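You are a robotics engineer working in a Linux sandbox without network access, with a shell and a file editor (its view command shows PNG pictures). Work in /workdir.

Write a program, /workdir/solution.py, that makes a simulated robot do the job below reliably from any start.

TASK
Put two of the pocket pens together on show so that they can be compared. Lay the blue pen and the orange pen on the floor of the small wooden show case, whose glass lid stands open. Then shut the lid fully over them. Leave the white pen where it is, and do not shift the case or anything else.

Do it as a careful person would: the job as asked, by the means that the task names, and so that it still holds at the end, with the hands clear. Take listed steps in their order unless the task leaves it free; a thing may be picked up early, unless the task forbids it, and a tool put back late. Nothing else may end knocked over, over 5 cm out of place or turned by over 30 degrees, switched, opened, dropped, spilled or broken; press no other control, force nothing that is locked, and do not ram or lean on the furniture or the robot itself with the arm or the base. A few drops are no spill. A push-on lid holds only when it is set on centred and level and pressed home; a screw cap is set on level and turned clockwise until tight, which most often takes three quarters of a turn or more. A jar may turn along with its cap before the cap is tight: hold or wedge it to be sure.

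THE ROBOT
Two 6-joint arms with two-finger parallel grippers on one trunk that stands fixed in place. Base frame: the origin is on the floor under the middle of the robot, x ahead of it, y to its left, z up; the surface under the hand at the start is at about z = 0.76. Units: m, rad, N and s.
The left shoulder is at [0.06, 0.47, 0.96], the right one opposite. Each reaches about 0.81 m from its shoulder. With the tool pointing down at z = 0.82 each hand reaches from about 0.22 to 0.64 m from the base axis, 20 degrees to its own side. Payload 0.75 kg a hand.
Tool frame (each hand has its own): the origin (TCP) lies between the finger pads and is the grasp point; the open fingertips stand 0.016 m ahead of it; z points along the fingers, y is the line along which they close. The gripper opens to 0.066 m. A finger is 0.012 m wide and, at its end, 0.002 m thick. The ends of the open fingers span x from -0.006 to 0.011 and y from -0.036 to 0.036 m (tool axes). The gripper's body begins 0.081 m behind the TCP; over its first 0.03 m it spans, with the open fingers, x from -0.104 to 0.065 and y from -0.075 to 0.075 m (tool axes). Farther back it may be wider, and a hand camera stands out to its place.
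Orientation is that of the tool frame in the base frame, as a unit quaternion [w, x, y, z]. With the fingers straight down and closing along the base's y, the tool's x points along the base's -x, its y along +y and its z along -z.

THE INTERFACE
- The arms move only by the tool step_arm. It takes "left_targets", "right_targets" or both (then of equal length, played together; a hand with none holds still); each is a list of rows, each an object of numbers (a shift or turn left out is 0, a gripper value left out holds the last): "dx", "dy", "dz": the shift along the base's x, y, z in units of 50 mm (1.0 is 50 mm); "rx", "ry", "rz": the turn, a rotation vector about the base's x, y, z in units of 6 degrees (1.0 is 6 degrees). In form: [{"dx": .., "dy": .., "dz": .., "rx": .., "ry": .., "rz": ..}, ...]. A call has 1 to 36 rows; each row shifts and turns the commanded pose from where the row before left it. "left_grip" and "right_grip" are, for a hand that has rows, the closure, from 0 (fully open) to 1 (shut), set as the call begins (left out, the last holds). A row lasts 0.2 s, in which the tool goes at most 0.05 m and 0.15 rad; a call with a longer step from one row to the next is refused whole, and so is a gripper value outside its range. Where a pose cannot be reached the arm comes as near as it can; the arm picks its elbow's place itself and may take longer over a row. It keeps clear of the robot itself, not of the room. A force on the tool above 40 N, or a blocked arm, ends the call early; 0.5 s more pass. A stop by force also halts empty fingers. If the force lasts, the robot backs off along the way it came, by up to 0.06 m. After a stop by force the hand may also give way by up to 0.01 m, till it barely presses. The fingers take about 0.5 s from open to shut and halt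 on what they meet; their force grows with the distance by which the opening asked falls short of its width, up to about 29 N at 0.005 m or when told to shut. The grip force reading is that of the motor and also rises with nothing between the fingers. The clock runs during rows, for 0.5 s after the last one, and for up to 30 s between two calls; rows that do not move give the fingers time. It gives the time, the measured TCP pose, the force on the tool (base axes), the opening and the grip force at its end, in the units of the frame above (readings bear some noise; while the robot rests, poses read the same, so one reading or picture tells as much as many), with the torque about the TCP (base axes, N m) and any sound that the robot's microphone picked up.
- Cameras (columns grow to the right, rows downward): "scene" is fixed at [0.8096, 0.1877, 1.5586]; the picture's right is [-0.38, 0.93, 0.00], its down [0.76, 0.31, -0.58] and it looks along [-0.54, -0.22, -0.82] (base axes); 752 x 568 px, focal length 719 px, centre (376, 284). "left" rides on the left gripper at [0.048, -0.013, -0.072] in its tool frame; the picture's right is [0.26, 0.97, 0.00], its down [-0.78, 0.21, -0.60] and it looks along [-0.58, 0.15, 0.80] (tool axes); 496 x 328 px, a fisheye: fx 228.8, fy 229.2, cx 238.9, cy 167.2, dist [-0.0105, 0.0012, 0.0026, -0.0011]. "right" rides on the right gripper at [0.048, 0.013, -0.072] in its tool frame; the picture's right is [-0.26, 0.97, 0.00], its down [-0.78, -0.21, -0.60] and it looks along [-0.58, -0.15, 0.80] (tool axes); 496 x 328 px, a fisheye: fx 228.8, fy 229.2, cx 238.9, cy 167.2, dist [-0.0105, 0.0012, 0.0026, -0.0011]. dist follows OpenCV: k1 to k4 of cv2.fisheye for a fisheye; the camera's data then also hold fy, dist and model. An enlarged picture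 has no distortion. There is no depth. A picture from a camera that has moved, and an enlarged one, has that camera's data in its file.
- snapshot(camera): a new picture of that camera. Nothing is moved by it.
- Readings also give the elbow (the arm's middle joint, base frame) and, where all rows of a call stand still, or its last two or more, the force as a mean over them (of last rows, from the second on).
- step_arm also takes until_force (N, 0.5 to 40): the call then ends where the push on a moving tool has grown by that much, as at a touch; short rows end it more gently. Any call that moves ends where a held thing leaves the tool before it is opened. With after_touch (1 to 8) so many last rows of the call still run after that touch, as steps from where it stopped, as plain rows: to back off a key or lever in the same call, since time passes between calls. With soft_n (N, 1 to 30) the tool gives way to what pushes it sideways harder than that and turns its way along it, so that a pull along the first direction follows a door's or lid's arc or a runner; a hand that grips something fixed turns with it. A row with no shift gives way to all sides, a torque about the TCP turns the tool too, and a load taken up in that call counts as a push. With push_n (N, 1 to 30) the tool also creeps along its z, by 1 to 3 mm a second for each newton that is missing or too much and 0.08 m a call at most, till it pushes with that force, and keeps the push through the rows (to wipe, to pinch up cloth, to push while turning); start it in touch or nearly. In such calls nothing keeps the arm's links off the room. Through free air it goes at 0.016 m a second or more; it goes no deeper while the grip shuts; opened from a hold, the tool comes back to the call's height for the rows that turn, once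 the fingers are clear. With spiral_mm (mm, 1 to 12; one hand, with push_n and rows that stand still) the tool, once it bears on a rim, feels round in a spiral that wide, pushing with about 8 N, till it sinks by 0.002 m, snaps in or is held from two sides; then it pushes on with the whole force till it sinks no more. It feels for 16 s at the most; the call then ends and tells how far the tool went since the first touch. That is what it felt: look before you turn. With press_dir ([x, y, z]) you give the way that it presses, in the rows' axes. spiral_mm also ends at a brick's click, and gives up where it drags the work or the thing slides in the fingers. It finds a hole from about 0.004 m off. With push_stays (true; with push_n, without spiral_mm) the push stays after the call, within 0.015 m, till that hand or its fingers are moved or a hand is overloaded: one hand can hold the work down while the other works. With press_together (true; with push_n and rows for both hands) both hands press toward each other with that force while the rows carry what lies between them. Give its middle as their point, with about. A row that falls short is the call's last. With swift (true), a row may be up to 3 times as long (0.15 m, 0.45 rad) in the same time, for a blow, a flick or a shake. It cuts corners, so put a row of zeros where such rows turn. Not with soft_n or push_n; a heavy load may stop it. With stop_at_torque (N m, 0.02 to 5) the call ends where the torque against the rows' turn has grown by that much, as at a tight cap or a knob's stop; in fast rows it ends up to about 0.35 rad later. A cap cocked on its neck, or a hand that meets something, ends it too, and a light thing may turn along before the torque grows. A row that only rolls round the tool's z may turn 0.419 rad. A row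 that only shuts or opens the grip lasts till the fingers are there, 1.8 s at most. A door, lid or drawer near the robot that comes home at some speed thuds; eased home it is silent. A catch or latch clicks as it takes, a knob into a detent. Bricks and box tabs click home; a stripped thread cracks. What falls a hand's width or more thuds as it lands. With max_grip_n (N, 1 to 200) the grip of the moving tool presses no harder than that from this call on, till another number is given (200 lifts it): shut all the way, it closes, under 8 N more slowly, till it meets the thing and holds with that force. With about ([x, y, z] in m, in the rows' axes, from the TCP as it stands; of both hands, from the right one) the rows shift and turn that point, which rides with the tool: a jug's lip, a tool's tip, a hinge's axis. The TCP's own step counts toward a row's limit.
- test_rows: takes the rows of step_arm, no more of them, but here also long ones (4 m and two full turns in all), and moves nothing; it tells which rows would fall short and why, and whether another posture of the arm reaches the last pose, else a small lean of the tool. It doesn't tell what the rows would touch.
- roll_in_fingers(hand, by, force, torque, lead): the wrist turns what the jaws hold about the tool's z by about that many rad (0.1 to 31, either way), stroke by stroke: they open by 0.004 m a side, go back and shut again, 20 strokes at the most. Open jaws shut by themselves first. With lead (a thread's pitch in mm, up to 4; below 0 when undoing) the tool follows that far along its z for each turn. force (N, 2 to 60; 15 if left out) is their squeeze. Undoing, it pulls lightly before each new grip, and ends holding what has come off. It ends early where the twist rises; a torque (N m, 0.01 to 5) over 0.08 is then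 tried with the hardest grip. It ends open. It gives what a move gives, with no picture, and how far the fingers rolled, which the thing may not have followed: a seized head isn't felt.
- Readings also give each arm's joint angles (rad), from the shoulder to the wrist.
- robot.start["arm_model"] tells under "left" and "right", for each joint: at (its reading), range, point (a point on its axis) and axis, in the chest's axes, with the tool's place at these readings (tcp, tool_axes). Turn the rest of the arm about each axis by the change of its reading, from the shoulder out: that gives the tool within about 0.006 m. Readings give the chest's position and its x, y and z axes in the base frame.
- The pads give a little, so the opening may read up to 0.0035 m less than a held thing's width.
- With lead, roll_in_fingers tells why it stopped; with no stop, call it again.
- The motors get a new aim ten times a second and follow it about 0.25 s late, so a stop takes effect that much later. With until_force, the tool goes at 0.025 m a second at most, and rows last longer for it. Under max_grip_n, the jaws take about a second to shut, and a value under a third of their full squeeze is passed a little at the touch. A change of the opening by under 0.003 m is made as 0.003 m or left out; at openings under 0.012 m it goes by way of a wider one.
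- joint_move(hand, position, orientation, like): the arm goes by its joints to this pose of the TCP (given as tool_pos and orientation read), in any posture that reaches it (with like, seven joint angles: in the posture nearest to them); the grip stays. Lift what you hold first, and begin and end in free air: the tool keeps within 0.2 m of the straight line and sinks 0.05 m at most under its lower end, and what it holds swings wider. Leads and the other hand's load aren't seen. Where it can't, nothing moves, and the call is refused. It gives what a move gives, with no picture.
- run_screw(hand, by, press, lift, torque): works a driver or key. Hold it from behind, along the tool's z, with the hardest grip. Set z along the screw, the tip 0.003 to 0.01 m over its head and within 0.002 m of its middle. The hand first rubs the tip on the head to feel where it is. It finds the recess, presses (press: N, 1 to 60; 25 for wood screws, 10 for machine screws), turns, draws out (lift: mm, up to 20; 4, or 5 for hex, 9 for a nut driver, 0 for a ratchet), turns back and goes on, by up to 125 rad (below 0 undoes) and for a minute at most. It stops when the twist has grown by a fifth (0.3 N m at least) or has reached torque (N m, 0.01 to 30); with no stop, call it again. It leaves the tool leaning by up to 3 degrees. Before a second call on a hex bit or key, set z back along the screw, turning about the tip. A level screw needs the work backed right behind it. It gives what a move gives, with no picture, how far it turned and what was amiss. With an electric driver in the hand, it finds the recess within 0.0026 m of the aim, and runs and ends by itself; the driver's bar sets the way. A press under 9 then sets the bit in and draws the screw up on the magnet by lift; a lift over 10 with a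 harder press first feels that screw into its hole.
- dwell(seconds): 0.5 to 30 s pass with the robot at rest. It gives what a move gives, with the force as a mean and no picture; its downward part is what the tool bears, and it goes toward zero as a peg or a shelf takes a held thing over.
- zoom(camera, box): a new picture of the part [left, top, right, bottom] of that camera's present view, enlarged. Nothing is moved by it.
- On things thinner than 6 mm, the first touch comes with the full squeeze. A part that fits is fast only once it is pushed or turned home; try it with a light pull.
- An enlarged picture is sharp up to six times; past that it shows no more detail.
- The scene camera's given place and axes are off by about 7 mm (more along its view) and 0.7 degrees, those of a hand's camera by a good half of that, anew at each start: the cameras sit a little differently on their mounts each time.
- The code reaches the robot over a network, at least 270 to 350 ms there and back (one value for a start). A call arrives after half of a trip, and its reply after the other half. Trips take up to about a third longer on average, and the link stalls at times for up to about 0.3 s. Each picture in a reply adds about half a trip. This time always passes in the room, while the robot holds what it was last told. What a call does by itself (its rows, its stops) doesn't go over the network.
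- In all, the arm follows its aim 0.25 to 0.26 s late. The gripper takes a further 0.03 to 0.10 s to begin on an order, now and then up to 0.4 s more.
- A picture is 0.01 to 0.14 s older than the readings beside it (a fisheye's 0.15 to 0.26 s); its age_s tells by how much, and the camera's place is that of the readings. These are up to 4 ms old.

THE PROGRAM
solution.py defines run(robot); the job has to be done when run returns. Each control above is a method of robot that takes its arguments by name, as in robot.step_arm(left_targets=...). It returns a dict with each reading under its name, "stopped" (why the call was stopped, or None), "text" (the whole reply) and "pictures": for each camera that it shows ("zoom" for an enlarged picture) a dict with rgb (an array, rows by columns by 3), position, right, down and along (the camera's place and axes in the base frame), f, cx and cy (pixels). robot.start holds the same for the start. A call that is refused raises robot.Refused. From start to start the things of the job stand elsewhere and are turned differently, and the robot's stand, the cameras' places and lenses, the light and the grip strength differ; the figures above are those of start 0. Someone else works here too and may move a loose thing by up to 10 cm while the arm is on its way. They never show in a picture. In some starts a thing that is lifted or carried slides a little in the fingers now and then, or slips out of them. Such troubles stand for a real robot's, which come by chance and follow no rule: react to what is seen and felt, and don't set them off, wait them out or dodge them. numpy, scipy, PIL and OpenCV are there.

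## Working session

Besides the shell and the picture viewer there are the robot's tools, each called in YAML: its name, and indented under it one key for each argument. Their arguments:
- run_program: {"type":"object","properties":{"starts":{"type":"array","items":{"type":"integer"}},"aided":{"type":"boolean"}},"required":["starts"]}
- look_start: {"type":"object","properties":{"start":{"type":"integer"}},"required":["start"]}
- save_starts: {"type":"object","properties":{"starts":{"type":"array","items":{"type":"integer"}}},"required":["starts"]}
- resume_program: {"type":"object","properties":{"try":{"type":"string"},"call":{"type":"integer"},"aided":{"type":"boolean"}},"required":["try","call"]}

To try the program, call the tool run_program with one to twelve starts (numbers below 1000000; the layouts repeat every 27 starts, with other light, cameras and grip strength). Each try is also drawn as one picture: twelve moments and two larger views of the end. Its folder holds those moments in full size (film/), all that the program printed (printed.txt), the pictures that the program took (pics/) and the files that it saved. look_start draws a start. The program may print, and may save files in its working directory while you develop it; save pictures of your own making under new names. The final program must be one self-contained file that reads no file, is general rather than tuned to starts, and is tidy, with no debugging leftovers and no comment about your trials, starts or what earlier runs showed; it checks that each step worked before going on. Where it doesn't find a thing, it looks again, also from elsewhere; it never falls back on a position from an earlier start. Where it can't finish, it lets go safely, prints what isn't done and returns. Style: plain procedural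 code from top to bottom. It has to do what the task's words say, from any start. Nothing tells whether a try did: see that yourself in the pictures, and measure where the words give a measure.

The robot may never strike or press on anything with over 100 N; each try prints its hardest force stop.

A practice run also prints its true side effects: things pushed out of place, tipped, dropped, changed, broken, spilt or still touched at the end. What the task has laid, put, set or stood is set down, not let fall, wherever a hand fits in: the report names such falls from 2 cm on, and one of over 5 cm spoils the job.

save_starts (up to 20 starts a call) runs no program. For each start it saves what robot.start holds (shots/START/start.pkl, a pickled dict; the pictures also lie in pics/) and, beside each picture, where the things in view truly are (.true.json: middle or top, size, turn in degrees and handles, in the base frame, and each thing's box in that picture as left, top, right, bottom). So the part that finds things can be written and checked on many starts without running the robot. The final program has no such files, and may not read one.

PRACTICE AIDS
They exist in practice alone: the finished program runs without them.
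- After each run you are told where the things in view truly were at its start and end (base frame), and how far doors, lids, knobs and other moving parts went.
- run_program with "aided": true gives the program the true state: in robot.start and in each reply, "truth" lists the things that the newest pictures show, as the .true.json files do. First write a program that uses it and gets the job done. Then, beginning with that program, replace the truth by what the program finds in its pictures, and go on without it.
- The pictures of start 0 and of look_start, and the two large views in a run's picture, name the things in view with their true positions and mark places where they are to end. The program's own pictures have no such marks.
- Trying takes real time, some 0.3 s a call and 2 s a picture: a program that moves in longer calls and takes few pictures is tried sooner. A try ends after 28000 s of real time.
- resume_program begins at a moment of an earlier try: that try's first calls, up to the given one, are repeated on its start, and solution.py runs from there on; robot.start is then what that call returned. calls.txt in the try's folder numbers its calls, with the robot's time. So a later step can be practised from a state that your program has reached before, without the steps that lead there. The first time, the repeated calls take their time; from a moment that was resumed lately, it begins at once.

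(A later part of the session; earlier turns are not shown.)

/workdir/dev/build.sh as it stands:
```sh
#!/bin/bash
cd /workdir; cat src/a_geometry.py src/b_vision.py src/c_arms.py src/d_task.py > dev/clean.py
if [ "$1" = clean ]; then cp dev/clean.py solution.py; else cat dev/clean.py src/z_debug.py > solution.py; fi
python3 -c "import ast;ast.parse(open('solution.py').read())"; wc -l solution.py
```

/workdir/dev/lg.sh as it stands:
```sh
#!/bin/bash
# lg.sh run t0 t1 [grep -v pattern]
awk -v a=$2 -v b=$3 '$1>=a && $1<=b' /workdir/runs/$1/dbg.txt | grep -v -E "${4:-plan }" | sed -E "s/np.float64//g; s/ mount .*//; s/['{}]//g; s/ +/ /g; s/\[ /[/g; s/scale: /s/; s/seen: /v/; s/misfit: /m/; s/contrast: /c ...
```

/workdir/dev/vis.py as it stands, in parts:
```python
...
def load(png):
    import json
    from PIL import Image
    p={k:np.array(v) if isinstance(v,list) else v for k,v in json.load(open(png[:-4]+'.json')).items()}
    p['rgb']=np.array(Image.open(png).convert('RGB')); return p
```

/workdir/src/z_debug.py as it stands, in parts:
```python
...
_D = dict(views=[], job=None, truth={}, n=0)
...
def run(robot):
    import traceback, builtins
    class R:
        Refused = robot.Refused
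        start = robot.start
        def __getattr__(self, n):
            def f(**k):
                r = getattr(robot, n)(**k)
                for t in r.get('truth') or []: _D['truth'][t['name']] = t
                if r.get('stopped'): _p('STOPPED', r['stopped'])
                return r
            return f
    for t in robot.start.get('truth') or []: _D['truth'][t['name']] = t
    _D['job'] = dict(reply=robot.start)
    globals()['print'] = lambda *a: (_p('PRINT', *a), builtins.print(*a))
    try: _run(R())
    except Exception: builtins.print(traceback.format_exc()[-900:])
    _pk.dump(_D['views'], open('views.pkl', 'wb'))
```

run_program:
  starts: [3,4,6,7,8,19]
  aided: true

```text
start 3: the program ran to its end; ended at 163 s after 91 calls; force stops 0; side effects: none; picture: runs/008_start3/film.png
truly, at the start (base frame, m): blue slider pen middle [0.531, 0.163, 0.765], turned -6.0 degrees; show case floor top [0.478, 0.0, 0.766], turned -90.0 degrees; orange slider pen middle [0.44, -0.211, 0.765], turned -93.0 degrees; show case lid middle [0.549, 0.0, 0.843], turned to 100.0 degrees (shut 0.0, open 100.0); orange pen thumb slider middle [0.439, -0.221, 0.772], slid to 0.0 (shut 0.0, open 0.008); white slider pen middle [0.476, 0.24, 0.765], turned 0.0 degrees; show case middle [0.478, 0.0, 0.773], turned -90.0 degrees; white pen thumb slider middle [0.486, 0.24, 0.772], slid to 0.0 (shut 0.0, open 0.008); blue pen thumb slider middle [0.541, 0.162, 0.772], slid to 0.0 (shut 0.0, open 0.008)
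truly, at the end (base frame, m): blue slider pen middle [0.461, -0.003, 0.771], turned -91.0 degrees; show case floor top [0.477, -0.001, 0.766], turned -90.0 degrees; orange slider pen middle [0.502, 0.0, 0.771], turned -90.0 degrees; show case lid middle [0.477, -0.001, 0.79], turned to -0.0 degrees (shut 0.0, open 100.0); white slider pen middle [0.476, 0.24, 0.765], turned 0.0 degrees; white pen thumb slider middle [0.486, 0.24, 0.772], slid to 0.0 (shut 0.0, open 0.008)
truly, parts that move: show case lid turns from 0 (shut) to 100 (open) degrees: 100 at the start, -0 to 100 on the way, -0 at the end; orange pen thumb slider slides from 0 (shut) to 8 (open) mm: 0 at the start, 0 to 0 on the way, 0 at the end; white pen thumb slider slides from 0 (shut) to 8 (open) mm: 0 at the start, 0 to 0 on the way, 0 at the end; blue pen thumb slider slides from 0 (shut) to 8 (open) mm: 0 at the start, 0 to 0 on the way, 0 at the end; carabiner gate turns from 0 (shut) to 32 (open) degrees: -0 at the start, -0 to -0 on the way, -0 at the end
Both pens lie in the case and its lid is shut.

start 4: the program ran to its end; ended at 161 s after 99 calls; force stops 0; side effects: none; picture: runs/008_start4/film.png
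truly, at the start (base frame, m): blue slider pen middle [0.396, 0.118, 0.765], turned 153.0 degrees; show case floor top [0.43, -0.033, 0.766], turned -90.0 degrees; orange slider pen middle [0.341, -0.115, 0.765], turned -77.0 degrees; show case lid middle [0.501, -0.033, 0.843], turned to 100.0 degrees (shut 0.0, open 100.0); blue pen thumb slider middle [0.387, 0.123, 0.772], slid to 0.0 (shut 0.0, open 0.008); show case middle [0.43, -0.033, 0.773], turned -90.0 degrees; white pen thumb slider middle [0.438, 0.207, 0.772], slid to 0.0 (shut 0.0, open 0.008); white slider pen middle [0.428, 0.207, 0.765], turned 0.0 degrees; orange pen thumb slider middle [0.343, -0.125, 0.772], slid to 0.0 (shut 0.0, open 0.008); pocket scale middle [0.672, 0.198, 0.769], turned -93.0 degrees
truly, at the end (base frame, m): blue slider pen middle [0.409, -0.035, 0.771], turned 90.0 degrees; show case floor top [0.428, -0.034, 0.766], turned -90.0 degrees; orange slider pen middle [0.454, -0.035, 0.771], turned -90.0 degrees; show case lid middle [0.428, -0.034, 0.79], turned to -0.0 degrees (shut 0.0, open 100.0); white pen thumb slider middle [0.438, 0.207, 0.772], slid to 0.0 (shut 0.0, open 0.008); white slider pen middle [0.428, 0.207, 0.765], turned 0.0 degrees; orange pen thumb slider middle [0.454, -0.045, 0.778], slid to 0.0 (shut 0.0, open 0.008); blue pen thumb slider middle [0.408, -0.024, 0.778], slid to 0.0 (shut 0.0, open 0.008); show case middle [0.428, -0.034, 0.773], turned -90.0 degrees; steel carabiner middle [0.619, -0.579, 0.767], turned -82.0 degrees
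truly, parts that move: show case lid turns from 0 (shut) to 100 (open) degrees: 100 at the start, -0 to 100 on the way, -0 at the end; blue pen thumb slider slides from 0 (shut) to 8 (open) mm: 0 at the start, 0 to 0 on the way, 0 at the end; white pen thumb slider slides from 0 (shut) to 8 (open) mm: 0 at the start, 0 to 0 on the way, 0 at the end; orange pen thumb slider slides from 0 (shut) to 8 (open) mm: 0 at the start, 0 to 0 on the way, 0 at the end; caliper slider slides from 0 (shut) to 150 (open) mm: -0 at the start, -0 to -0 on the way, -0 at the end; lifting lever turns from 0 (shut) to 38 (open) degrees: -0 at the start, -0 to -0 on the way, -0 at the end; gauge zero key slides from 0 (shut) to 2 (open) mm: -0 at the start, -0 to -0 on the way, -0 at the end; gauge power key slides from 0 (shut) to 2 (open) mm: -0 at the start, -0 to -0 on the way, -0 at the end
Both pens lie in the case and its lid is shut.

start 6: the program ran to its end; ended at 165 s after 93 calls; force stops 0; side effects: none; picture: runs/008_start6/film.png
truly, at the start (base frame, m): blue slider pen middle [0.39, 0.194, 0.765], turned -11.0 degrees; show case floor top [0.38, -0.009, 0.766], turned -90.0 degrees; orange slider pen middle [0.372, -0.2, 0.765], turned 65.0 degrees; show case lid middle [0.451, -0.009, 0.843], turned to 100.0 degrees (shut 0.0, open 100.0); white slider pen middle [0.378, 0.231, 0.765], turned 0.0 degrees; show case middle [0.38, -0.009, 0.773], turned -90.0 degrees; orange pen thumb slider middle [0.376, -0.191, 0.772], slid to 0.0 (shut 0.0, open 0.008); tare key middle [0.576, 0.316, 0.777], slid to -0.0 (shut 0.0, open 0.002)
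truly, at the end (base frame, m): blue slider pen middle [0.36, -0.012, 0.771], turned -91.0 degrees; show case floor top [0.38, -0.009, 0.766], turned -90.0 degrees; orange slider pen middle [0.406, -0.009, 0.771], turned 90.0 degrees; show case lid middle [0.379, -0.009, 0.79], turned to -0.0 degrees (shut 0.0, open 100.0); white slider pen middle [0.378, 0.231, 0.765], turned 0.0 degrees; capsule cap middle [0.57, -0.497, 0.802], turned -90.0 degrees; steel carabiner middle [0.569, -0.429, 0.767], turned -82.0 degrees; tare key middle [0.576, 0.316, 0.777], slid to -0.0 (shut 0.0, open 0.002); scale power key middle [0.58, 0.384, 0.777], slid to -0.0 (shut 0.0, open 0.002); pill capsule middle [0.57, -0.497, 0.782], turned -90.0 degrees; yellow fob light middle [0.567, -0.539, 0.768], turned -29.0 degrees; pocket scale middle [0.622, 0.348, 0.769], turned -93.0 degrees; felt tray middle [0.615, -0.482, 0.768], turned -90.0 degrees; check weight middle [0.645, 0.44, 0.772], turned -90.0 degrees; blue pen thumb slider middle [0.354, -0.022, 0.775], slid to 0.0 (shut 0.0, open 0.008); brass whistle middle [0.64, -0.55, 0.769], turned -6.0 degrees
truly, parts that move: show case lid turns from 0 (shut) to 100 (open) degrees: 100 at the start, -0 to 100 on the way, -0 at the end; orange pen thumb slider slides from 0 (shut) to 8 (open) mm: 0 at the start, 0 to 0 on the way, 0 at the end; tare key slides from 0 (shut) to 2 (open) mm: -0 at the start, -0 to -0 on the way, -0 at the end; scale power key slides from 0 (shut) to 2 (open) mm: -0 at the start, -0 to -0 on the way, -0 at the end; white pen thumb slider slides from 0 (shut) to 8 (open) mm: 0 at the start, 0 to 0 on the way, 0 at the end; blue pen thumb slider slides from 0 (shut) to 8 (open) mm: 0 at the start,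 0 to 0 on the way, 0 at the end; lifting lever turns from 0 (shut) to 38 (open) degrees: -0 at the start, -0 to -0 on the way, -0 at the end; carabiner gate turns from 0 (shut) to 32 (open) degrees: -0 at the start, -0 to -0 on the way, -0 at the end
Both pens lie in the case and its lid is shut.

start 7: the program ran to its end; ended at 167 s after 100 calls; force stops 0; side effects: none; picture: runs/008_start7/film.png
truly, at the start (base frame, m): blue slider pen middle [0.485, 0.169, 0.765], turned 156.0 degrees; show case floor top [0.48, -0.024, 0.766], turned -90.0 degrees; orange slider pen middle [0.512, -0.212, 0.765], turned 120.0 degrees; show case lid middle [0.551, -0.024, 0.843], turned to 100.0 degrees (shut 0.0, open 100.0); blue pen thumb slider middle [0.475, 0.173, 0.772], slid to 0.0 (shut 0.0, open 0.008); white slider pen middle [0.478, 0.216, 0.765], turned 0.0 degrees; white pen thumb slider middle [0.488, 0.216, 0.772], slid to 0.0 (shut 0.0, open 0.008); show case middle [0.48, -0.024, 0.773], turned -90.0 degrees; orange pen thumb slider middle [0.507, -0.203, 0.772], slid to 0.0 (shut 0.0, open 0.008); tare key middle [0.676, 0.216, 0.777], slid to -0.0 (shut 0.0, open 0.002)
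truly, at the end (base frame, m): blue slider pen middle [0.449, -0.025, 0.771], turned 89.0 degrees; show case floor top [0.465, -0.027, 0.766], turned -91.0 degrees; orange slider pen middle [0.485, -0.025, 0.771], turned 87.0 degrees; show case lid middle [0.464, -0.027, 0.79], turned to -0.0 degrees (shut 0.0, open 100.0); white slider pen middle [0.478, 0.216, 0.765], turned 0.0 degrees; white pen thumb slider middle [0.488, 0.216, 0.772], slid to 0.0 (shut 0.0, open 0.008)
truly, parts that move: show case lid turns from 0 (shut) to 100 (open) degrees: 100 at the start, -0 to 100 on the way, -0 at the end; blue pen thumb slider slides from 0 (shut) to 8 (open) mm: 0 at the start, 0 to 0 on the way, 0 at the end; white pen thumb slider slides from 0 (shut) to 8 (open) mm: 0 at the start, 0 to 0 on the way, 0 at the end; orange pen thumb slider slides from 0 (shut) to 8 (open) mm: 0 at the start, 0 to 0 on the way, 0 at the end; tare key slides from 0 (shut) to 2 (open) mm: -0 at the start, -0 to -0 on the way, -0 at the end; scale power key slides from 0 (shut) to 2 (open) mm: -0 at the start, -0 to -0 on the way, -0 at the end; lifting lever turns from 0 (shut) to 38 (open) degrees: -0 at the start, -0 to -0 on the way, -0 at the end; gauge zero key slides from 0 (shut) to 2 (open) mm: -0 at the start, -0 to -0 on the way, -0 at the end
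Both pens lie in the case and its lid is shut.

start 8: the program ran to its end; ended at 171 s after 88 calls; force stops 0; side effects: none; picture: runs/008_start8/film.png
truly, at the start (base frame, m): blue slider pen middle [0.272, 0.156, 0.765], turned 32.0 degrees; show case floor top [0.33, -0.03, 0.766], turned -90.0 degrees; orange slider pen middle [0.386, -0.181, 0.765], turned 27.0 degrees; show case lid middle [0.401, -0.03, 0.843], turned to 100.0 degrees (shut 0.0, open 100.0); blue pen thumb slider middle [0.281, 0.161, 0.772], slid to 0.0 (shut 0.0, open 0.008); white pen thumb slider middle [0.338, 0.21, 0.772], slid to 0.0 (shut 0.0, open 0.008); white slider pen middle [0.328, 0.21, 0.765], turned 0.0 degrees; show case middle [0.33, -0.03, 0.773], turned -90.0 degrees; orange pen thumb slider middle [0.395, -0.176, 0.772], slid to 0.0 (shut 0.0, open 0.008); tare key middle [0.526, 0.166, 0.777], slid to -0.0 (shut 0.0, open 0.002); scale power key middle [0.53, 0.234, 0.777], slid to -0.0 (shut 0.0, open 0.002); pocket scale middle [0.572, 0.198, 0.769], turned -93.0 degrees; check weight middle [0.595, 0.29, 0.772], turned -90.0 degrees; gauge zero key middle [0.747, 0.175, 0.908], slid to -0.0 (shut 0.0, open 0.002); gauge power key middle [0.747, 0.195, 0.908], slid to -0.0 (shut 0.0, open 0.002)
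truly, at the end (base frame, m): blue slider pen middle [0.313, -0.032, 0.771], turned 90.0 degrees; show case floor top [0.33, -0.03, 0.766], turned -90.0 degrees; orange slider pen middle [0.362, -0.029, 0.772], turned 87.0 degrees; show case lid middle [0.33, -0.03, 0.79], turned to -0.0 degrees (shut 0.0, open 100.0); white pen thumb slider middle [0.338, 0.21, 0.772], slid to 0.0 (shut 0.0, open 0.008); white slider pen middle [0.328, 0.21, 0.765], turned 0.0 degrees; tare key middle [0.526, 0.166, 0.777], slid to -0.0 (shut 0.0, open 0.002); steel carabiner middle [0.519, -0.579, 0.767], turned -82.0 degrees; pocket scale middle [0.572, 0.198, 0.769], turned -93.0 degrees; capsule cap middle [0.52, -0.647, 0.802], turned -90.0 degrees; pill capsule middle [0.52, -0.647, 0.782], turned -90.0 degrees; show case middle [0.33, -0.03, 0.773], turned -90.0 degrees; blue pen thumb slider middle [0.313, -0.022, 0.778], slid to 0.0 (shut 0.0, open 0.008); felt tray middle [0.565, -0.632, 0.768], turned -90.0 degrees
truly, parts that move: show case lid turns from 0 (shut) to 100 (open) degrees: 100 at the start, -0 to 100 on the way, -0 at the end; blue pen thumb slider slides from 0 (shut) to 8 (open) mm: 0 at the start, 0 to 0 on the way, 0 at the end; white pen thumb slider slides from 0 (shut) to 8 (open) mm: 0 at the start, 0 to 0 on the way, 0 at the end; orange pen thumb slider slides from 0 (shut) to 8 (open) mm: 0 at the start, 0 to 0 on the way, 0 at the end; tare key slides from 0 (shut) to 2 (open) mm: -0 at the start, -0 to -0 on the way, -0 at the end; scale power key slides from 0 (shut) to 2 (open) mm: -0 at the start, -0 to -0 on the way, -0 at the end; gauge zero key slides from 0 (shut) to 2 (open) mm: -0 at the start, -0 to -0 on the way, -0 at the end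; gauge power key slides from 0 (shut) to 2 (open) mm: -0 at the start, -0 to -0 on the way, -0 at the end
Both pens lie in the case and its lid is shut.

start 19: the program ran to its end; ended at 197 s after 107 calls; force stops 0; side effects: none; picture: runs/008_start19/film.png
truly, at the start (base frame, m): blue slider pen middle [0.472, 0.243, 0.765], turned -80.0 degrees; show case floor top [0.38, 0.112, 0.766], turned -90.0 degrees; orange slider pen middle [0.455, -0.026, 0.765], turned -9.0 degrees; show case lid middle [0.451, 0.112, 0.843], turned to 100.0 degrees (shut 0.0, open 100.0); white pen thumb slider middle [0.388, 0.352, 0.772], slid to 0.0 (shut 0.0, open 0.008); white slider pen middle [0.378, 0.352, 0.765], turned 0.0 degrees; orange pen thumb slider middle [0.465, -0.027, 0.772], slid to 0.0 (shut 0.0, open 0.008); show case middle [0.38, 0.112, 0.773], turned -90.0 degrees; blue pen thumb slider middle [0.474, 0.233, 0.772], slid to 0.0 (shut 0.0, open 0.008); pocket scale middle [0.622, 0.448, 0.769], turned -93.0 degrees
truly, at the end (base frame, m): blue slider pen middle [0.365, 0.108, 0.771], turned -91.0 degrees; show case floor top [0.38, 0.112, 0.766], turned -90.0 degrees; orange slider pen middle [0.4, 0.119, 0.771], turned 90.0 degrees; show case lid middle [0.379, 0.112, 0.79], turned to -0.0 degrees (shut 0.0, open 100.0); white pen thumb slider middle [0.388, 0.352, 0.772], slid to 0.0 (shut 0.0, open 0.008); white slider pen middle [0.378, 0.352, 0.765], turned 0.0 degrees; orange pen thumb slider middle [0.394, 0.13, 0.775], slid to 0.0 (shut 0.0, open 0.008); blue pen thumb slider middle [0.364, 0.097, 0.778], slid to 0.0 (shut 0.0, open 0.008); show case middle [0.38, 0.112, 0.773], turned -90.0 degrees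; capsule cap middle [0.57, -0.397, 0.802], turned -90.0 degrees; pill capsule middle [0.57, -0.397, 0.782], turned -90.0 degrees; carabiner gate middle [0.556, -0.33, 0.767], turned to -0.0 degrees (shut 0.0, open 32.0); yellow fob light middle [0.567, -0.439, 0.768], turned -29.0 degrees; fob light button middle [0.576, -0.444, 0.773], slid to -0.0 (shut 0.0, open 0.002); steel carabiner middle [0.569, -0.329, 0.767], turned -82.0 degrees; felt tray middle [0.615, -0.382, 0.768], turned -90.0 degrees
truly, parts that move: show case lid turns from 0 (shut) to 100 (open) degrees: 100 at the start, -0 to 100 on the way, -0 at the end; white pen thumb slider slides from 0 (shut) to 8 (open) mm: 0 at the start, 0 to 0 on the way, 0 at the end; orange pen thumb slider slides from 0 (shut) to 8 (open) mm: 0 at the start, 0 to 0 on the way, 0 at the end; blue pen thumb slider slides from 0 (shut) to 8 (open) mm: 0 at the start, 0 to 0 on the way, 0 at the end; carabiner gate turns from 0 (shut) to 32 (open) degrees: -0 at the start, -0 to -0 on the way, -0 at the end; fob light button slides from 0 (shut) to 2 (open) mm: -0 at the start, -0 to -0 on the way, -0 at the end; lifting lever turns from 0 (shut) to 38 (open) degrees: -0 at the start, -0 to -0 on the way, -0 at the end; gauge plunger slides from 0 (shut) to 30 (open) mm: -0 at the start, -0 to -0 on the way, -0 at the end
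Both pens lie in the case and its lid is shut.
```

```bash
cd /workdir && cat > dev/cs.py <<'EOF'
import pickle,sys,numpy as np
for run in sys.argv[1:]:
    V=pickle.load(open(f'runs/{run}/views.pkl','rb')); c0=None; out=[]
    for i,d in enumerate(V):
        t=d['truth'].get('show case')
        if not t: continue
        c=np.r_[np.array(t['centre'][:2])*1000,t['yaw']]
        if c0 is None: c0=c; last=c
        if np.abs(c-last).max()>0.3: out.append(f"v{i}@{d['reply']['t']:.0f}s {np.round(c-c0,1)}"); last=c
    print(run,out)
EOF
python3 dev/cs.py 008_start{3,4,6,7,8,19}; dev/lg.sh 008_start7 0 400 "plan |view|white|find"
```

```text
008_start3 ['v13@134s [-1. -1.  0.]']
008_start4 ['v14@131s [-2. -1.  0.]']
008_start6 []
008_start7 ['v6@66s [-5.  5. -1.]', 'v14@136s [-15.  -3.  -1.]']
008_start8 ['v14@140s [-1.  0.  0.]', 'v15@166s [0. 0. 0.]']
008_start19 []
 2.7 move l 2 [320. 370. 1020.] [0. 0. 0.] err [0.2 -0.3 3.6] [0.1 0.2 -0.7] F [12.1, -5.8, 4.7] op 0.066 
 5.3 move r 2 [320. -370. 1020.] [0. 0. 0.] err [0.2 -1.7 2.1] [0. 0.1 0.3] F [12.0, 6.4, 4.5] op 0.066 
 13.7 move l 1 [445.7 13. 875. ] [-89.7 10. 10. ] err [-2.3 4. -13.8] [-0.7 -1.1 -1.3] F [-16.7, 20.3, -0.5] op 0.066 
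 14.9 move l 1 [445.7 13. 875. ] [-89.7 10. 10. ] err [2.4 -1.6 -3.3] [0.2 0.1 -0. ] F [7.7, -7.4, -4.4] op 0.066 
 14.9 calibrate True [-8.4 2.3 1.9] [-0.9 2. -0.2]
 19.8 move l 1 [405.1 192. 838.6] [-22.9 30. 0. ] err [-0.8 -0.8 12. ] [0.5 0.4 1.3] F [9.3, -10.7, -5.3] op 0.066 
 21.0 move l 1 [405.1 192. 838.6] [-22.9 30. 0. ] err [-0.8 2.8 -2. ] [0.1 -0.4 0.2] F [1.2, -3.2, 4.4] op 0.066 
 25.8 move l 1 [458.5 163.5 804. ] [-24.8 30. 0. ] err [-1.2 -2.3 -1.6] [0.1 -0.3 -0.3] F [-9.9, 9.8, 3.2] op 0.0299 
 27.1 move l 1 [458.5 163.5 804. ] [-24.8 30. 0. ] err [0.6 -1.1 -0.7] [-0. 0.2 -0. ] F [10.4, -10.5, -8.1] op 0.0299 
 29.1 move l 1 [458.9 165.2 791.9] [-24.5 30. 0. ] err [-0.1 1.4 1.9] [-0.2 0.1 0.2] F [2.2, -3.2, 5.1] op 0.0299 
 30.5 move l 1 [458.9 165.2 786.7] [-24.5 30. 0. ] err [-1.2 -0.1 -0.3] [-0.1 0.1 0. ] F [-7.8, 7.9, 7.3] op 0.0299 
 31.7 move l 1 [458.9 165.2 782.6] [-24.5 30. 0. ] err [0.6 1.2 0.2] [0.1 -0.1 -0.3] F [-10.1, 6.9, 5.9] op 0.0299 
 32.9 move l 1 [458.9 165.2 779.8] [-24.5 30. 0. ] err [1.1 -0.7 2.1] [0.1 0.2 -0. ] F [-9.9, 12.2, 9.8] op 0.0296 
 34.2 touch 3.9
 35.6 grip 0.0102 33.2
 35.6 picked lean: (0.5266), offset: (0.0086), tip: (-1.0)
 37.4 move l 1 [459.7 163.5 820. ] [-23.9 30.2 -0. ] err [0. 0.5 -2.4] [-0.2 -0.2 0.2] F [-0.2, 0.8, -8.6] op 0.0102 
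 37.4 hold lean: 0.5266, offset: 0.0086, tip: -1.0 est [0.4 185.7 45.1] true [2. 191. 43. 157. 25.]
 42.1 move l 2 [451.6 -13.9 816.6] [-89.7 30.2 5. ] err [0.1 0.8 -4. ] [0.1 0.3 -2.1] F [-18.0, 15.5, 2.9] op 0.0102 
 43.4 move l 1 [451.6 -13.9 816.6] [-89.7 30.2 5. ] err [-0.2 -0. -6.7] [-0.2 -0.3 -0.3] F [17.9, -16.8, -5.8] op 0.0102 
 44.6 move l 1 [451.6 -13.9 816.6] [-89.7 30.2 5. ] err [1. -0.6 1.5] [0.1 0. 0.4] F [18.0, -18.0, -5.8] op 0.0102 
 44.6 hold lean: 0.5266, offset: 0.0096, tip: -1.0 est [-16.9 -1.3 45.7] true [-14. 1. 48. 90. 20.]
 46.6 move l 1 [451.6 -12.9 806.1] [-89.7 30.2 5. ] err [0.7 0.3 5.5] [-0.1 0.4 0.4] F [4.7, -4.4, 4.8] op 0.0102 
 48.3 move l 1 [451.6 -12.9 799.6] [-89.7 30.2 5. ] err [-1.9 -0.3 -0.1] [-0. 0.1 -0.4] F [-13.1, 13.4, 4.6] op 0.0102 
 49.7 move l 1 [451.6 -12.9 792.6] [-89.7 30.2 5. ] err [3.1 1. 0.7] [0. 0.1 0.6] F [-5.2, 6.0, 5.0] op 0.0102 
 50.9 move l 1 [451.6 -12.9 789.2] [-89.7 30.2 5. ] err [-3. -1.6 -0.4] [0.1 0.1 -0.6] F [-10.2, 10.4, 4.1] op 0.0102 
 52.1 move l 1 [451.6 -12.9 785.8] [-89.7 30.2 5. ] err [1.5 -0.1 0.9] [0.1 0.1 0.4] F [3.0, -3.3, 5.4] op 0.0102 
 53.3 move l 1 [451.6 -12.9 783.7] [-89.7 30.2 5. ] err [-0.7 0.6 0.2] [-0.2 0.1 -0.1] F [-2.9, 4.1, 5.4] op 0.0102 
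 54.5 move l 1 [451.6 -12.9 780.9] [-89.7 30.2 5. ] err [2. -2.3 2.8] [0.3 0.2 0.4] F [-4.3, 4.6, 4.4] op 0.0102 
 55.7 move l 1 [451.6 -12.9 780.7] [-89.7 30.2 5. ] err [1.6 -1.9 3. ] [0.3 0.7 0.2] F [14.6, -16.1, 2.7] op 0.0102 
 57.0 move l 1 [451.6 -12.9 780.7] [-89.7 30.2 5. ] err [0.5 -0.2 2.7] [0.7 0.3 -0.1] F [13.3, -12.0, 8.9] op 0.0102 
 58.0 touch -0.8
 58.0 hold lean: 0.5266, offset: 0.0096, tip: -1.0 est [-17.7 0.4 11.1] true [-15. 2. 13. 90. 21.]
 62.7 move l 1 [450.5 -2.1 831.4] [-89.2 30. 4.7] err [-8. 7.5 -27.5] [-0.6 -2.1 -1.8] F [15.2, -16.2, -7.9] op 0.0211 
 64.3 move l 1 [445.7 13. 875. ] [-89.7 10. 10. ] err [0.8 -2.1 3.9] [-0.9 -0. 0.1] F [-16.6, 21.3, -2.5] op 0.0211 
 65.9 calibrate True [-3.8 -2.4 1.4] [-0.7 2.2 0.3]
 72.4 move l 2 [320. 370. 1020.] [0. 0. 0.] err [3.4 -3.3 16. ] [0.3 0.6 1.4] F [11.8, -5.8, 2.7] op 0.066 
 76.7 move r 1 [446. -67. 875.] [90.3 10. -10. ] err [-3.8 -1.3 -11.8] [0.4 -1. 1.2] F [-14.3, -14.6, 0.4] op 0.066 
 77.8 move r 1 [446. -67. 875.] [90.3 10. -10. ] err [3.4 1.7 -4.6] [0.1 -0.2 -0.2] F [-0.2, 0.7, -7.6] op 0.066 
 77.8 calibrate True [-4.5 -6.5 1. ] [-0.9 -1.4 1.9]
 83.4 move r 1 [544.4 -279.9 845.5] [122.5 15. 0. ] err [-1.6 -1.6 6. ] [-0.2 1.4 0.5] F [-22.7, -4.9, 0.3] op 0.066 
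 86.1 move r 1 [535.8 -263. 845.5] [121. 15. 0.] err [-0.6 -0.3 -4.8] [-0.3 0.2 0.5] F [24.3, 7.4, -3.4] op 0.066 
 90.8 move r 1 [513.4 -226.5 803.9] [120.9 15. 0. ] err [-1.3 0.7 4.4] [-0. -0.3 -0.3] F [4.1, 1.4, 4.2] op 0.0299 
 92.0 move r 1 [513.4 -226.5 803.9] [120.9 15. 0. ] err [0. -1.8 -0.8] [0.2 0.3 -0.1] F [-18.9, -7.1, 3.7] op 0.0299 
 94.0 move r 1 [513.5 -227.1 791.7] [121. 15. 0.] err [0. 0.3 0.3] [0.1 -0.2 0.1] F [-14.2, -6.8, 4.5] op 0.0299 
 95.5 move r 1 [513.5 -227.1 785.7] [121. 15. 0.] err [0. -0.4 -0.2] [-0.2 -0.2 -0.1] F [3.8, 0.8, 5.3] op 0.0299 
 96.7 move r 1 [513.5 -227.1 782. ] [121. 15. 0.] err [0.5 -0.3 0.6] [-0.1 0.1 -0.3] F [-13.7, -5.5, 5.1] op 0.0299 
 97.9 move r 1 [513.5 -227.1 779.6] [121. 15. 0.] err [0.7 -0.6 1.6] [-0. -0.1 0.2] F [-18.4, -7.9, 4.9] op 0.0299 
 99.1 move r 1 [513.5 -227.1 778.2] [121. 15. 0.] err [1.1 -0.6 2.7] [0.1 -0.2 -0.3] F [12.2, 1.9, 13.2] op 0.0292 
 100.1 touch 3.1
 101.5 grip 0.0109 33.1
 101.5 picked lean: (0.2568), offset: (0.0109), tip: (1.0)
 103.3 move r 1 [515.6 -226.9 818.9] [121.2 14.7 -0.6] err [-2.7 -1.5 -8.8] [0.1 0.3 1.1] F [-0.8, 0.1, -9.0] op 0.0109 
 104.5 move r 1 [515.6 -226.9 818.9] [121.2 14.7 -0.6] err [3. 0.6 1. ] [-0.3 -0.3 -0.6] F [14.1, 5.5, -5.7] op 0.0109 
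 105.7 move r 1 [515.6 -226.9 818.9] [121.2 14.7 -0.6] err [-3.2 -0.6 -0.5] [0.1 0.3 0.7] F [12.8, 4.6, -7.3] op 0.0109 
 107.0 move r 1 [515.6 -226.9 818.9] [121.2 14.7 -0.6] err [1.4 0.3 1.6] [0.5 -0.1 -0.4] F [-4.7, -1.9, -3.3] op 0.0109 
 107.0 hold lean: 0.2568, offset: 0.0109, tip: 1.0 est [40.4 -190. 48.2] true [40. -191. 45. 121. 2.]
 111.4 move r 2 [488.4 -38.9 817.5] [90.3 14.7 -25. ] err [-0.2 -3. 0.5] [0.3 -1.6 -0.8] F [-13.8, -16.1, 1.3] op 0.0109 
 112.6 move r 1 [488.4 -38.9 817.5] [90.3 14.7 -25. ] err [0.9 1.2 1.4] [-0.6 0.6 -0. ] F [-8.1, -6.8, 3.2] op 0.0109 
 113.8 move r 1 [488.4 -38.9 817.5] [90.3 14.7 -25. ] err [-1.3 -1.2 -2.1] [0.2 -0.4 0.4] F [0.2, -0.6, 4.1] op 0.0109 
 115.0 move r 1 [488.4 -38.9 817.5] [90.3 14.7 -25. ] err [2.3 2.5 3.6] [0.1 0.3 -0.3] F [-6.3, -7.6, 0.8] op 0.0109 
 115.0 hold lean: 0.2568, offset: 0.0109, tip: 1.0 est [25. 1.9 50. ] true [22. 4. 50. 90. 27.]
 117.1 move r 1 [488.4 -38.9 809.1] [90.3 14.7 -25. ] err [-2.3 -2. -5.7] [0.2 -0.5 0.3] F [3.6, 2.8, 5.5] op 0.0109 
 118.5 move r 1 [488.4 -38.9 795.2] [90.3 14.7 -25. ] err [0.4 -0.5 -0.6] [-0.4 0.1 0.1] F [-11.7, -12.3, 4.6] op 0.0109 
 119.7 move r 1 [488.4 -38.9 790.4] [90.3 14.7 -25. ] err [-0.4 0.6 0.9] [0.5 0. -0.3] F [4.0, 3.0, 5.6] op 0.0109 
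 121.0 move r 1 [488.4 -38.9 788.2] [90.3 14.7 -25. ] err [-0.8 -0.5 -0.4] [-0.3 0.1 0.4] F [-15.0, -15.1, 3.0] op 0.0109 
 122.2 move r 1 [488.4 -38.9 784.8] [90.3 14.7 -25. ] err [1.6 0.7 0.8] [-0.1 -0.1 -0.2] F [-11.3, -15.0, 6.5] op 0.0109 
 123.4 move r 1 [488.4 -38.9 782.6] [90.3 14.7 -25. ] err [1.6 1.9 2.8] [0.5 0.1 -0.4] F [7.6, 7.9, 7.8] op 0.0109 
 124.6 move r 1 [488.4 -38.9 782.4] [90.3 14.7 -25. ] err [1.7 1.7 2.9] [-0.5 0.5 -0.4] F [13.1, 14.1, 6.7] op 0.0109 
 125.8 move r 1 [488.4 -38.9 782.3] [90.3 14.7 -25. ] err [0.7 0.8 2.9] [-0. 0.5 -0.3] F [12.3, 14.9, 6.3] op 0.0109 
 127.0 move r 1 [488.4 -38.9 782.2] [90.3 14.7 -25. ] err [0.4 0.4 2.8] [0.1 0. -0.4] F [-1.6, -2.4, 19.9] op 0.0109 
 128.0 touch -0.1
 128.0 hold lean: 0.2568, offset: 0.0109, tip: 1.0 est [23. -0.4 13.9] true [20. 3. 14. 90. 27.]
 131.9 move r 1 [481.8 -44.7 834.5] [90. 15.2 -25.5] err [-13.4 -9.8 -39.2] [1.4 -4.4 3.4] F [13.7, 13.9, -8.8] op 0.0207 
 133.7 move r 1 [446. -67. 875.] [90.3 10. -10. ] err [2.7 0.7 2.2] [-0.5 0.5 0.1] F [0.4, 1.9, -7.2] op 0.0207 
 135.5 calibrate True [5. 1.7 1. ] [-1.1 -1.4 2.2]
 139.4 move r 2 [538.3 -22.9 941.1] [90.3 22. -30. ] err [0.8 2.2 -2.3] [0. 0.2 -0.2] F [-13.4, -11.8, 0.2] op 0.066 
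 140.6 move r 1 [538.3 -22.9 941.1] [90.3 22. -30. ] err [0.1 -1.3 -4. ] [0.4 -0.7 0.6] F [7.4, 7.1, -2.9] op 0.066 
 141.8 move r 1 [538.3 -22.9 941.1] [90.3 22. -30. ] err [-0.4 0.9 -2.5] [-0.4 -0.1 0.3] F [9.8, 9.9, -2.7] op 0.066 
 145.3 move r 4 [496.6 -22.6 895.8] [90.3 22. -30.3] err [-1.3 0.8 3.3] [-0.2 0.6 -0.2] F [16.5, 16.3, -2.1] op 0.066 
 149.1 move r 4 [462.8 -21.5 888.6] [90.3 22. -32.9] err [-0.3 -0.3 0.8] [0.4 -0.4 -0.1] F [12.5, 16.3, -4.2] op 0.0279 
 152.5 move r 3 [443.5 -21.7 856.8] [90.3 22. -34.6] err [-0.5 -1.1 5.4] [-0.2 0.7 -0.4] F [3.0, 2.9, 4.2] op 0.066 
 154.5 move r 2 [430.7 -23.7 833.8] [90.3 22. -35. ] err [-0.1 0.1 0.9] [-0.1 0.2 -0. ] F [1.6, 2.6, 5.0] op 0.066 
 156.3 move r 2 [424.7 -25.6 811. ] [90.3 22. -35. ] err [-0.3 -0.1 1.7] [-0.3 0.3 -0.1] F [1.8, 2.7, 5.0] op 0.066 
 159.3 move r 3 [405. -33.9 867.7] [90.3 22. -35. ] err [1.1 0.4 -4.5] [0.3 -0.8 0.1] F [0.4, -0.4, -10.0] op 0.066 
 161.4 move r 1 [446. -67. 875.] [90.3 10. -10. ] err [0.5 0.5 4. ] [-0.4 0.3 -0.4] F [-14.2, -14.5, -0.4] op 0.066 
 161.4 lid 0.0 -0.0
 166.8 move r 2 [320. -370. 1020.] [0. 0. 0.] err [2.1 4. 8.7] [0.1 0.6 -1.3] F [12.3, 5.6, 1.5] op 0.066 
 166.8 PRINT Both pens lie in the case and its lid is shut.
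```

```bash
cd /workdir && sed -n '28,40p;74,82p' runs/008_start7/calls.txt | cut -c1-330; for s in 3 4 6 8 19; do echo $s; grep -A3 "touch" runs/008_start$s/dbg.txt | grep -E "move.*op 0.02" | cut -c1-150; done
```

```text
28 49.7 s step_arm
29 50.9 s step_arm
30 52.1 s step_arm
31 53.3 s step_arm
32 54.5 s step_arm
33 55.7 s step_arm
34 57.0 s step_arm
35 58.0 s step_arm
36 58.3 s snapshot
37 60.7 s step_arm
38 62.7 s step_arm
39 64.3 s step_arm
40 65.9 s step_arm
74 121.0 s step_arm
75 122.2 s step_arm
76 123.4 s step_arm
77 124.6 s step_arm
78 125.8 s step_arm
79 127.0 s step_arm
80 128.0 s step_arm
81 128.3 s snapshot
82 129.9 s step_arm
3
  66.8   move l 1 [465.4   7.7 836.6] [-89.1  31.   -0.1] err [  0.1   3.5 -10. ] [-0.1 -0.8 -1. ] F [16.8, -15.3, -7.6] op 0.0205  
 130.3   move r 1 [494.7 -33.4 835.7] [ 89.8  15.3 -25.3] err [ -3.3  -3.2 -14.6] [ 0.3 -1.6  1.2] F [15.3, 17.1, -7.4] op 0.0209  
4
  59.4   move l 1 [404.8 -14.9 832.8] [-89.9  22.9  -0.3] err [-1.2 -1.  -8.1] [ 0.2 -0.6 -0.5] F [14.0, -16.0, -6.7] op 0.0209  
 127.6   move r 1 [437.5 -66.  836.7] [ 89.6  15.4 -25.4] err [ -5.9  -2.6 -16.4] [ 0.5 -1.6  1.7] F [10.6, 12.5, -9.3] op 0.0209  
6
  69.4   move l 1 [353.6   5.8 833.3] [-90.4   6.    0.1] err [  0.1   3.1 -13.2] [ 0.3 -1.2 -0.6] F [-0.1, 0.1, -8.6] op 0.0207  
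 129.4   move r 1 [378.2 -16.6 837.7] [ 90.2  15.3 -25.7] err [-3.3 -0.  -7.7] [-0.  -0.6  0.6] F [7.8, 13.6, -7.6] op 0.0211  
8
  71.3   move l 1 [295.2 -11.5 833.9] [-90.1  16.4   0.1] err [-2.2  3.7 -9.7] [-0.1 -1.6 -0.7] F [-0.7, 1.0, -9.7] op 0.0211  
 136.5   move r 1 [325.1 -38.8 836.5] [ 88.9  15.7 -25. ] err [ -5.1  -2.2 -10.2] [-0.1 -1.   1. ] F [8.2, 14.2, -7.8] op 0.0209  
19
  63.5   move l 1 [369.3 155.7 829.7] [-90.6  30.3   0.5] err [-1.1  1.  -5.4] [-0.  -0.7 -0.7] F [10.9, -10.0, -7.9] op 0.0209  
 150.5   move r 1 [395.7 114.5 835.6] [ 89.7  30.3 -25.3] err [ -0.8  -1.7 -11. ] [ 0.3 -1.3  0.9] F [12.3, 21.8, -8.5] op 0.0214  
```

```bash
cd /workdir && python3 - <<'EOF'
import sys; sys.path.insert(0,'dev'); from ed import *
sub('z',"                if r.get('stopped')","                _D.setdefault('calls', []).append((n, k, {a: b for a, b in r.items() if a not in ('pictures', 'text')}))\n                if r.get('stopped')")
sub('z',"    _pk.dump(_D['views']","    _pk.dump(({a: b for a, b in robot.start.items() if a != 'pictures'}, _D['calls']), open('calls.pkl', 'wb'))\n    _pk.dump(_D['views']")
EOF
dev/build.sh
```

```text
1082 solution.py
```

run_program:
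  starts: [7,13,23]
  aided: true

```text
start 7: the program ran to its end; ended at 163 s after 97 calls; force stops 0; side effects: none; picture: runs/009_start7/film.png
truly, at the start (base frame, m): blue slider pen middle [0.485, 0.169, 0.765], turned 156.0 degrees; show case floor top [0.48, -0.024, 0.766], turned -90.0 degrees; orange slider pen middle [0.512, -0.212, 0.765], turned 120.0 degrees; show case lid middle [0.551, -0.024, 0.843], turned to 100.0 degrees (shut 0.0, open 100.0); blue pen thumb slider middle [0.475, 0.173, 0.772], slid to 0.0 (shut 0.0, open 0.008); white slider pen middle [0.478, 0.216, 0.765], turned 0.0 degrees; white pen thumb slider middle [0.488, 0.216, 0.772], slid to 0.0 (shut 0.0, open 0.008); show case middle [0.48, -0.024, 0.773], turned -90.0 degrees; orange pen thumb slider middle [0.507, -0.203, 0.772], slid to 0.0 (shut 0.0, open 0.008); tare key middle [0.676, 0.216, 0.777], slid to -0.0 (shut 0.0, open 0.002)
truly, at the end (base frame, m): blue slider pen middle [0.463, -0.027, 0.771], turned 90.0 degrees; show case floor top [0.479, -0.024, 0.766], turned -90.0 degrees; orange slider pen middle [0.502, -0.019, 0.771], turned 91.0 degrees; show case lid middle [0.478, -0.024, 0.79], turned to -0.0 degrees (shut 0.0, open 100.0); white slider pen middle [0.478, 0.216, 0.765], turned 0.0 degrees; white pen thumb slider middle [0.488, 0.216, 0.772], slid to 0.0 (shut 0.0, open 0.008); scale power key middle [0.68, 0.284, 0.777], slid to -0.0 (shut 0.0, open 0.002)
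truly, parts that move: show case lid turns from 0 (shut) to 100 (open) degrees: 100 at the start, -0 to 100 on the way, -0 at the end; blue pen thumb slider slides from 0 (shut) to 8 (open) mm: 0 at the start, 0 to 0 on the way, 0 at the end; white pen thumb slider slides from 0 (shut) to 8 (open) mm: 0 at the start, 0 to 0 on the way, 0 at the end; orange pen thumb slider slides from 0 (shut) to 8 (open) mm: 0 at the start, 0 to 0 on the way, 0 at the end; tare key slides from 0 (shut) to 2 (open) mm: -0 at the start, -0 to -0 on the way, -0 at the end; scale power key slides from 0 (shut) to 2 (open) mm: -0 at the start, -0 to -0 on the way, -0 at the end; lifting lever turns from 0 (shut) to 38 (open) degrees: -0 at the start, -0 to -0 on the way, -0 at the end; gauge zero key slides from 0 (shut) to 2 (open) mm: -0 at the start, -0 to -0 on the way, -0 at the end
Both pens lie in the case and its lid is shut.

start 13: the program ran to its end; ended at 153 s after 90 calls; force stops 0; side effects: none; picture: runs/009_start13/film.png
truly, at the start (base frame, m): blue slider pen middle [0.512, 0.129, 0.765], turned -44.0 degrees; show case floor top [0.48, -0.048, 0.766], turned -90.0 degrees; orange slider pen middle [0.42, -0.185, 0.765], turned -125.0 degrees; show case lid middle [0.551, -0.048, 0.843], turned to 100.0 degrees (shut 0.0, open 100.0); orange pen thumb slider middle [0.414, -0.194, 0.772], slid to 0.0 (shut 0.0, open 0.008); show case middle [0.48, -0.048, 0.773], turned -90.0 degrees; blue pen thumb slider middle [0.519, 0.122, 0.772], slid to 0.0 (shut 0.0, open 0.008); white slider pen middle [0.478, 0.192, 0.765], turned 0.0 degrees; white pen thumb slider middle [0.488, 0.192, 0.772], slid to 0.0 (shut 0.0, open 0.008); tare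 key middle [0.676, 0.216, 0.777], slid to -0.0 (shut 0.0, open 0.002)
truly, at the end (base frame, m): blue slider pen middle [0.459, -0.051, 0.771], turned -91.0 degrees; show case floor top [0.477, -0.048, 0.766], turned -90.0 degrees; orange slider pen middle [0.498, -0.047, 0.771], turned -89.0 degrees; show case lid middle [0.477, -0.048, 0.79], turned to -0.0 degrees (shut 0.0, open 100.0); white slider pen middle [0.478, 0.192, 0.765], turned 0.0 degrees; white pen thumb slider middle [0.488, 0.192, 0.772], slid to 0.0 (shut 0.0, open 0.008); blue pen thumb slider middle [0.459, -0.061, 0.778], slid to 0.0 (shut 0.0, open 0.008); orange pen thumb slider middle [0.498, -0.057, 0.778], slid to 0.0 (shut 0.0, open 0.008); show case middle [0.477, -0.048, 0.773], turned -90.0 degrees
truly, parts that move: show case lid turns from 0 (shut) to 100 (open) degrees: 100 at the start, -0 to 100 on the way, -0 at the end; orange pen thumb slider slides from 0 (shut) to 8 (open) mm: 0 at the start, 0 to 0 on the way, 0 at the end; blue pen thumb slider slides from 0 (shut) to 8 (open) mm: 0 at the start, 0 to 0 on the way, 0 at the end; white pen thumb slider slides from 0 (shut) to 8 (open) mm: 0 at the start, 0 to 0 on the way, 0 at the end; tare key slides from 0 (shut) to 2 (open) mm: -0 at the start, -0 to -0 on the way, -0 at the end; scale power key slides from 0 (shut) to 2 (open) mm: -0 at the start, -0 to -0 on the way, -0 at the end; gauge zero key slides from 0 (shut) to 2 (open) mm: -0 at the start, -0 to -0 on the way, -0 at the end; lifting lever turns from 0 (shut) to 38 (open) degrees: -0 at the start, -0 to -0 on the way, -0 at the end
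Both pens lie in the case and its lid is shut.

start 23: the program ran to its end; ended at 159 s after 90 calls; force stops 0; side effects: none; picture: runs/009_start23/film.png
truly, at the start (base frame, m): blue slider pen middle [0.368, 0.202, 0.765], turned -140.0 degrees; show case floor top [0.33, 0.027, 0.766], turned -90.0 degrees; orange slider pen middle [0.432, -0.13, 0.765], turned -74.0 degrees; show case lid middle [0.401, 0.027, 0.843], turned to 100.0 degrees (shut 0.0, open 100.0); blue pen thumb slider middle [0.36, 0.196, 0.772], slid to 0.0 (shut 0.0, open 0.008); white pen thumb slider middle [0.338, 0.267, 0.772], slid to 0.0 (shut 0.0, open 0.008); white slider pen middle [0.328, 0.267, 0.765], turned 0.0 degrees; show case middle [0.33, 0.027, 0.773], turned -90.0 degrees; orange pen thumb slider middle [0.435, -0.14, 0.772], slid to 0.0 (shut 0.0, open 0.008); steel carabiner middle [0.519, -0.279, 0.767], turned -82.0 degrees
truly, at the end (base frame, m): blue slider pen middle [0.313, 0.025, 0.771], turned -90.0 degrees; show case floor top [0.33, 0.026, 0.766], turned -90.0 degrees; orange slider pen middle [0.356, 0.026, 0.771], turned -93.0 degrees; show case lid middle [0.329, 0.026, 0.79], turned to -0.0 degrees (shut 0.0, open 100.0); white pen thumb slider middle [0.338, 0.267, 0.772], slid to 0.0 (shut 0.0, open 0.008); white slider pen middle [0.328, 0.267, 0.765], turned 0.0 degrees; capsule cap middle [0.52, -0.347, 0.802], turned -90.0 degrees; pill capsule middle [0.52, -0.347, 0.782], turned -90.0 degrees; yellow fob light middle [0.517, -0.389, 0.768], turned -29.0 degrees; tare key middle [0.526, 0.466, 0.777], slid to -0.0 (shut 0.0, open 0.002); steel carabiner middle [0.519, -0.279, 0.767], turned -82.0 degrees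; felt tray middle [0.565, -0.332, 0.768], turned -90.0 degrees; brass whistle middle [0.59, -0.4, 0.769], turned -6.0 degrees; test pad middle [0.562, -0.518, 0.764], turned -93.0 degrees; pocket scale middle [0.572, 0.498, 0.769], turned -93.0 degrees; show case middle [0.33, 0.026, 0.773], turned -90.0 degrees
truly, parts that move: show case lid turns from 0 (shut) to 100 (open) degrees: 100 at the start, -0 to 100 on the way, -0 at the end; blue pen thumb slider slides from 0 (shut) to 8 (open) mm: 0 at the start, 0 to 0 on the way, 0 at the end; white pen thumb slider slides from 0 (shut) to 8 (open) mm: 0 at the start, 0 to 0 on the way, 0 at the end; orange pen thumb slider slides from 0 (shut) to 8 (open) mm: 0 at the start, 0 to 0 on the way, 0 at the end; tare key slides from 0 (shut) to 2 (open) mm: -0 at the start, -0 to -0 on the way, -0 at the end; scale power key slides from 0 (shut) to 2 (open) mm: -0 at the start, -0 to -0 on the way, -0 at the end; turntable platter turns from 0 (shut) to 360 (open) degrees: -0 at the start, -0 to -0 on the way, -0 at the end; carabiner gate turns from 0 (shut) to 32 (open) degrees: -0 at the start, -0 to -0 on the way, -0 at the end
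Both pens lie in the case and its lid is shut.
```

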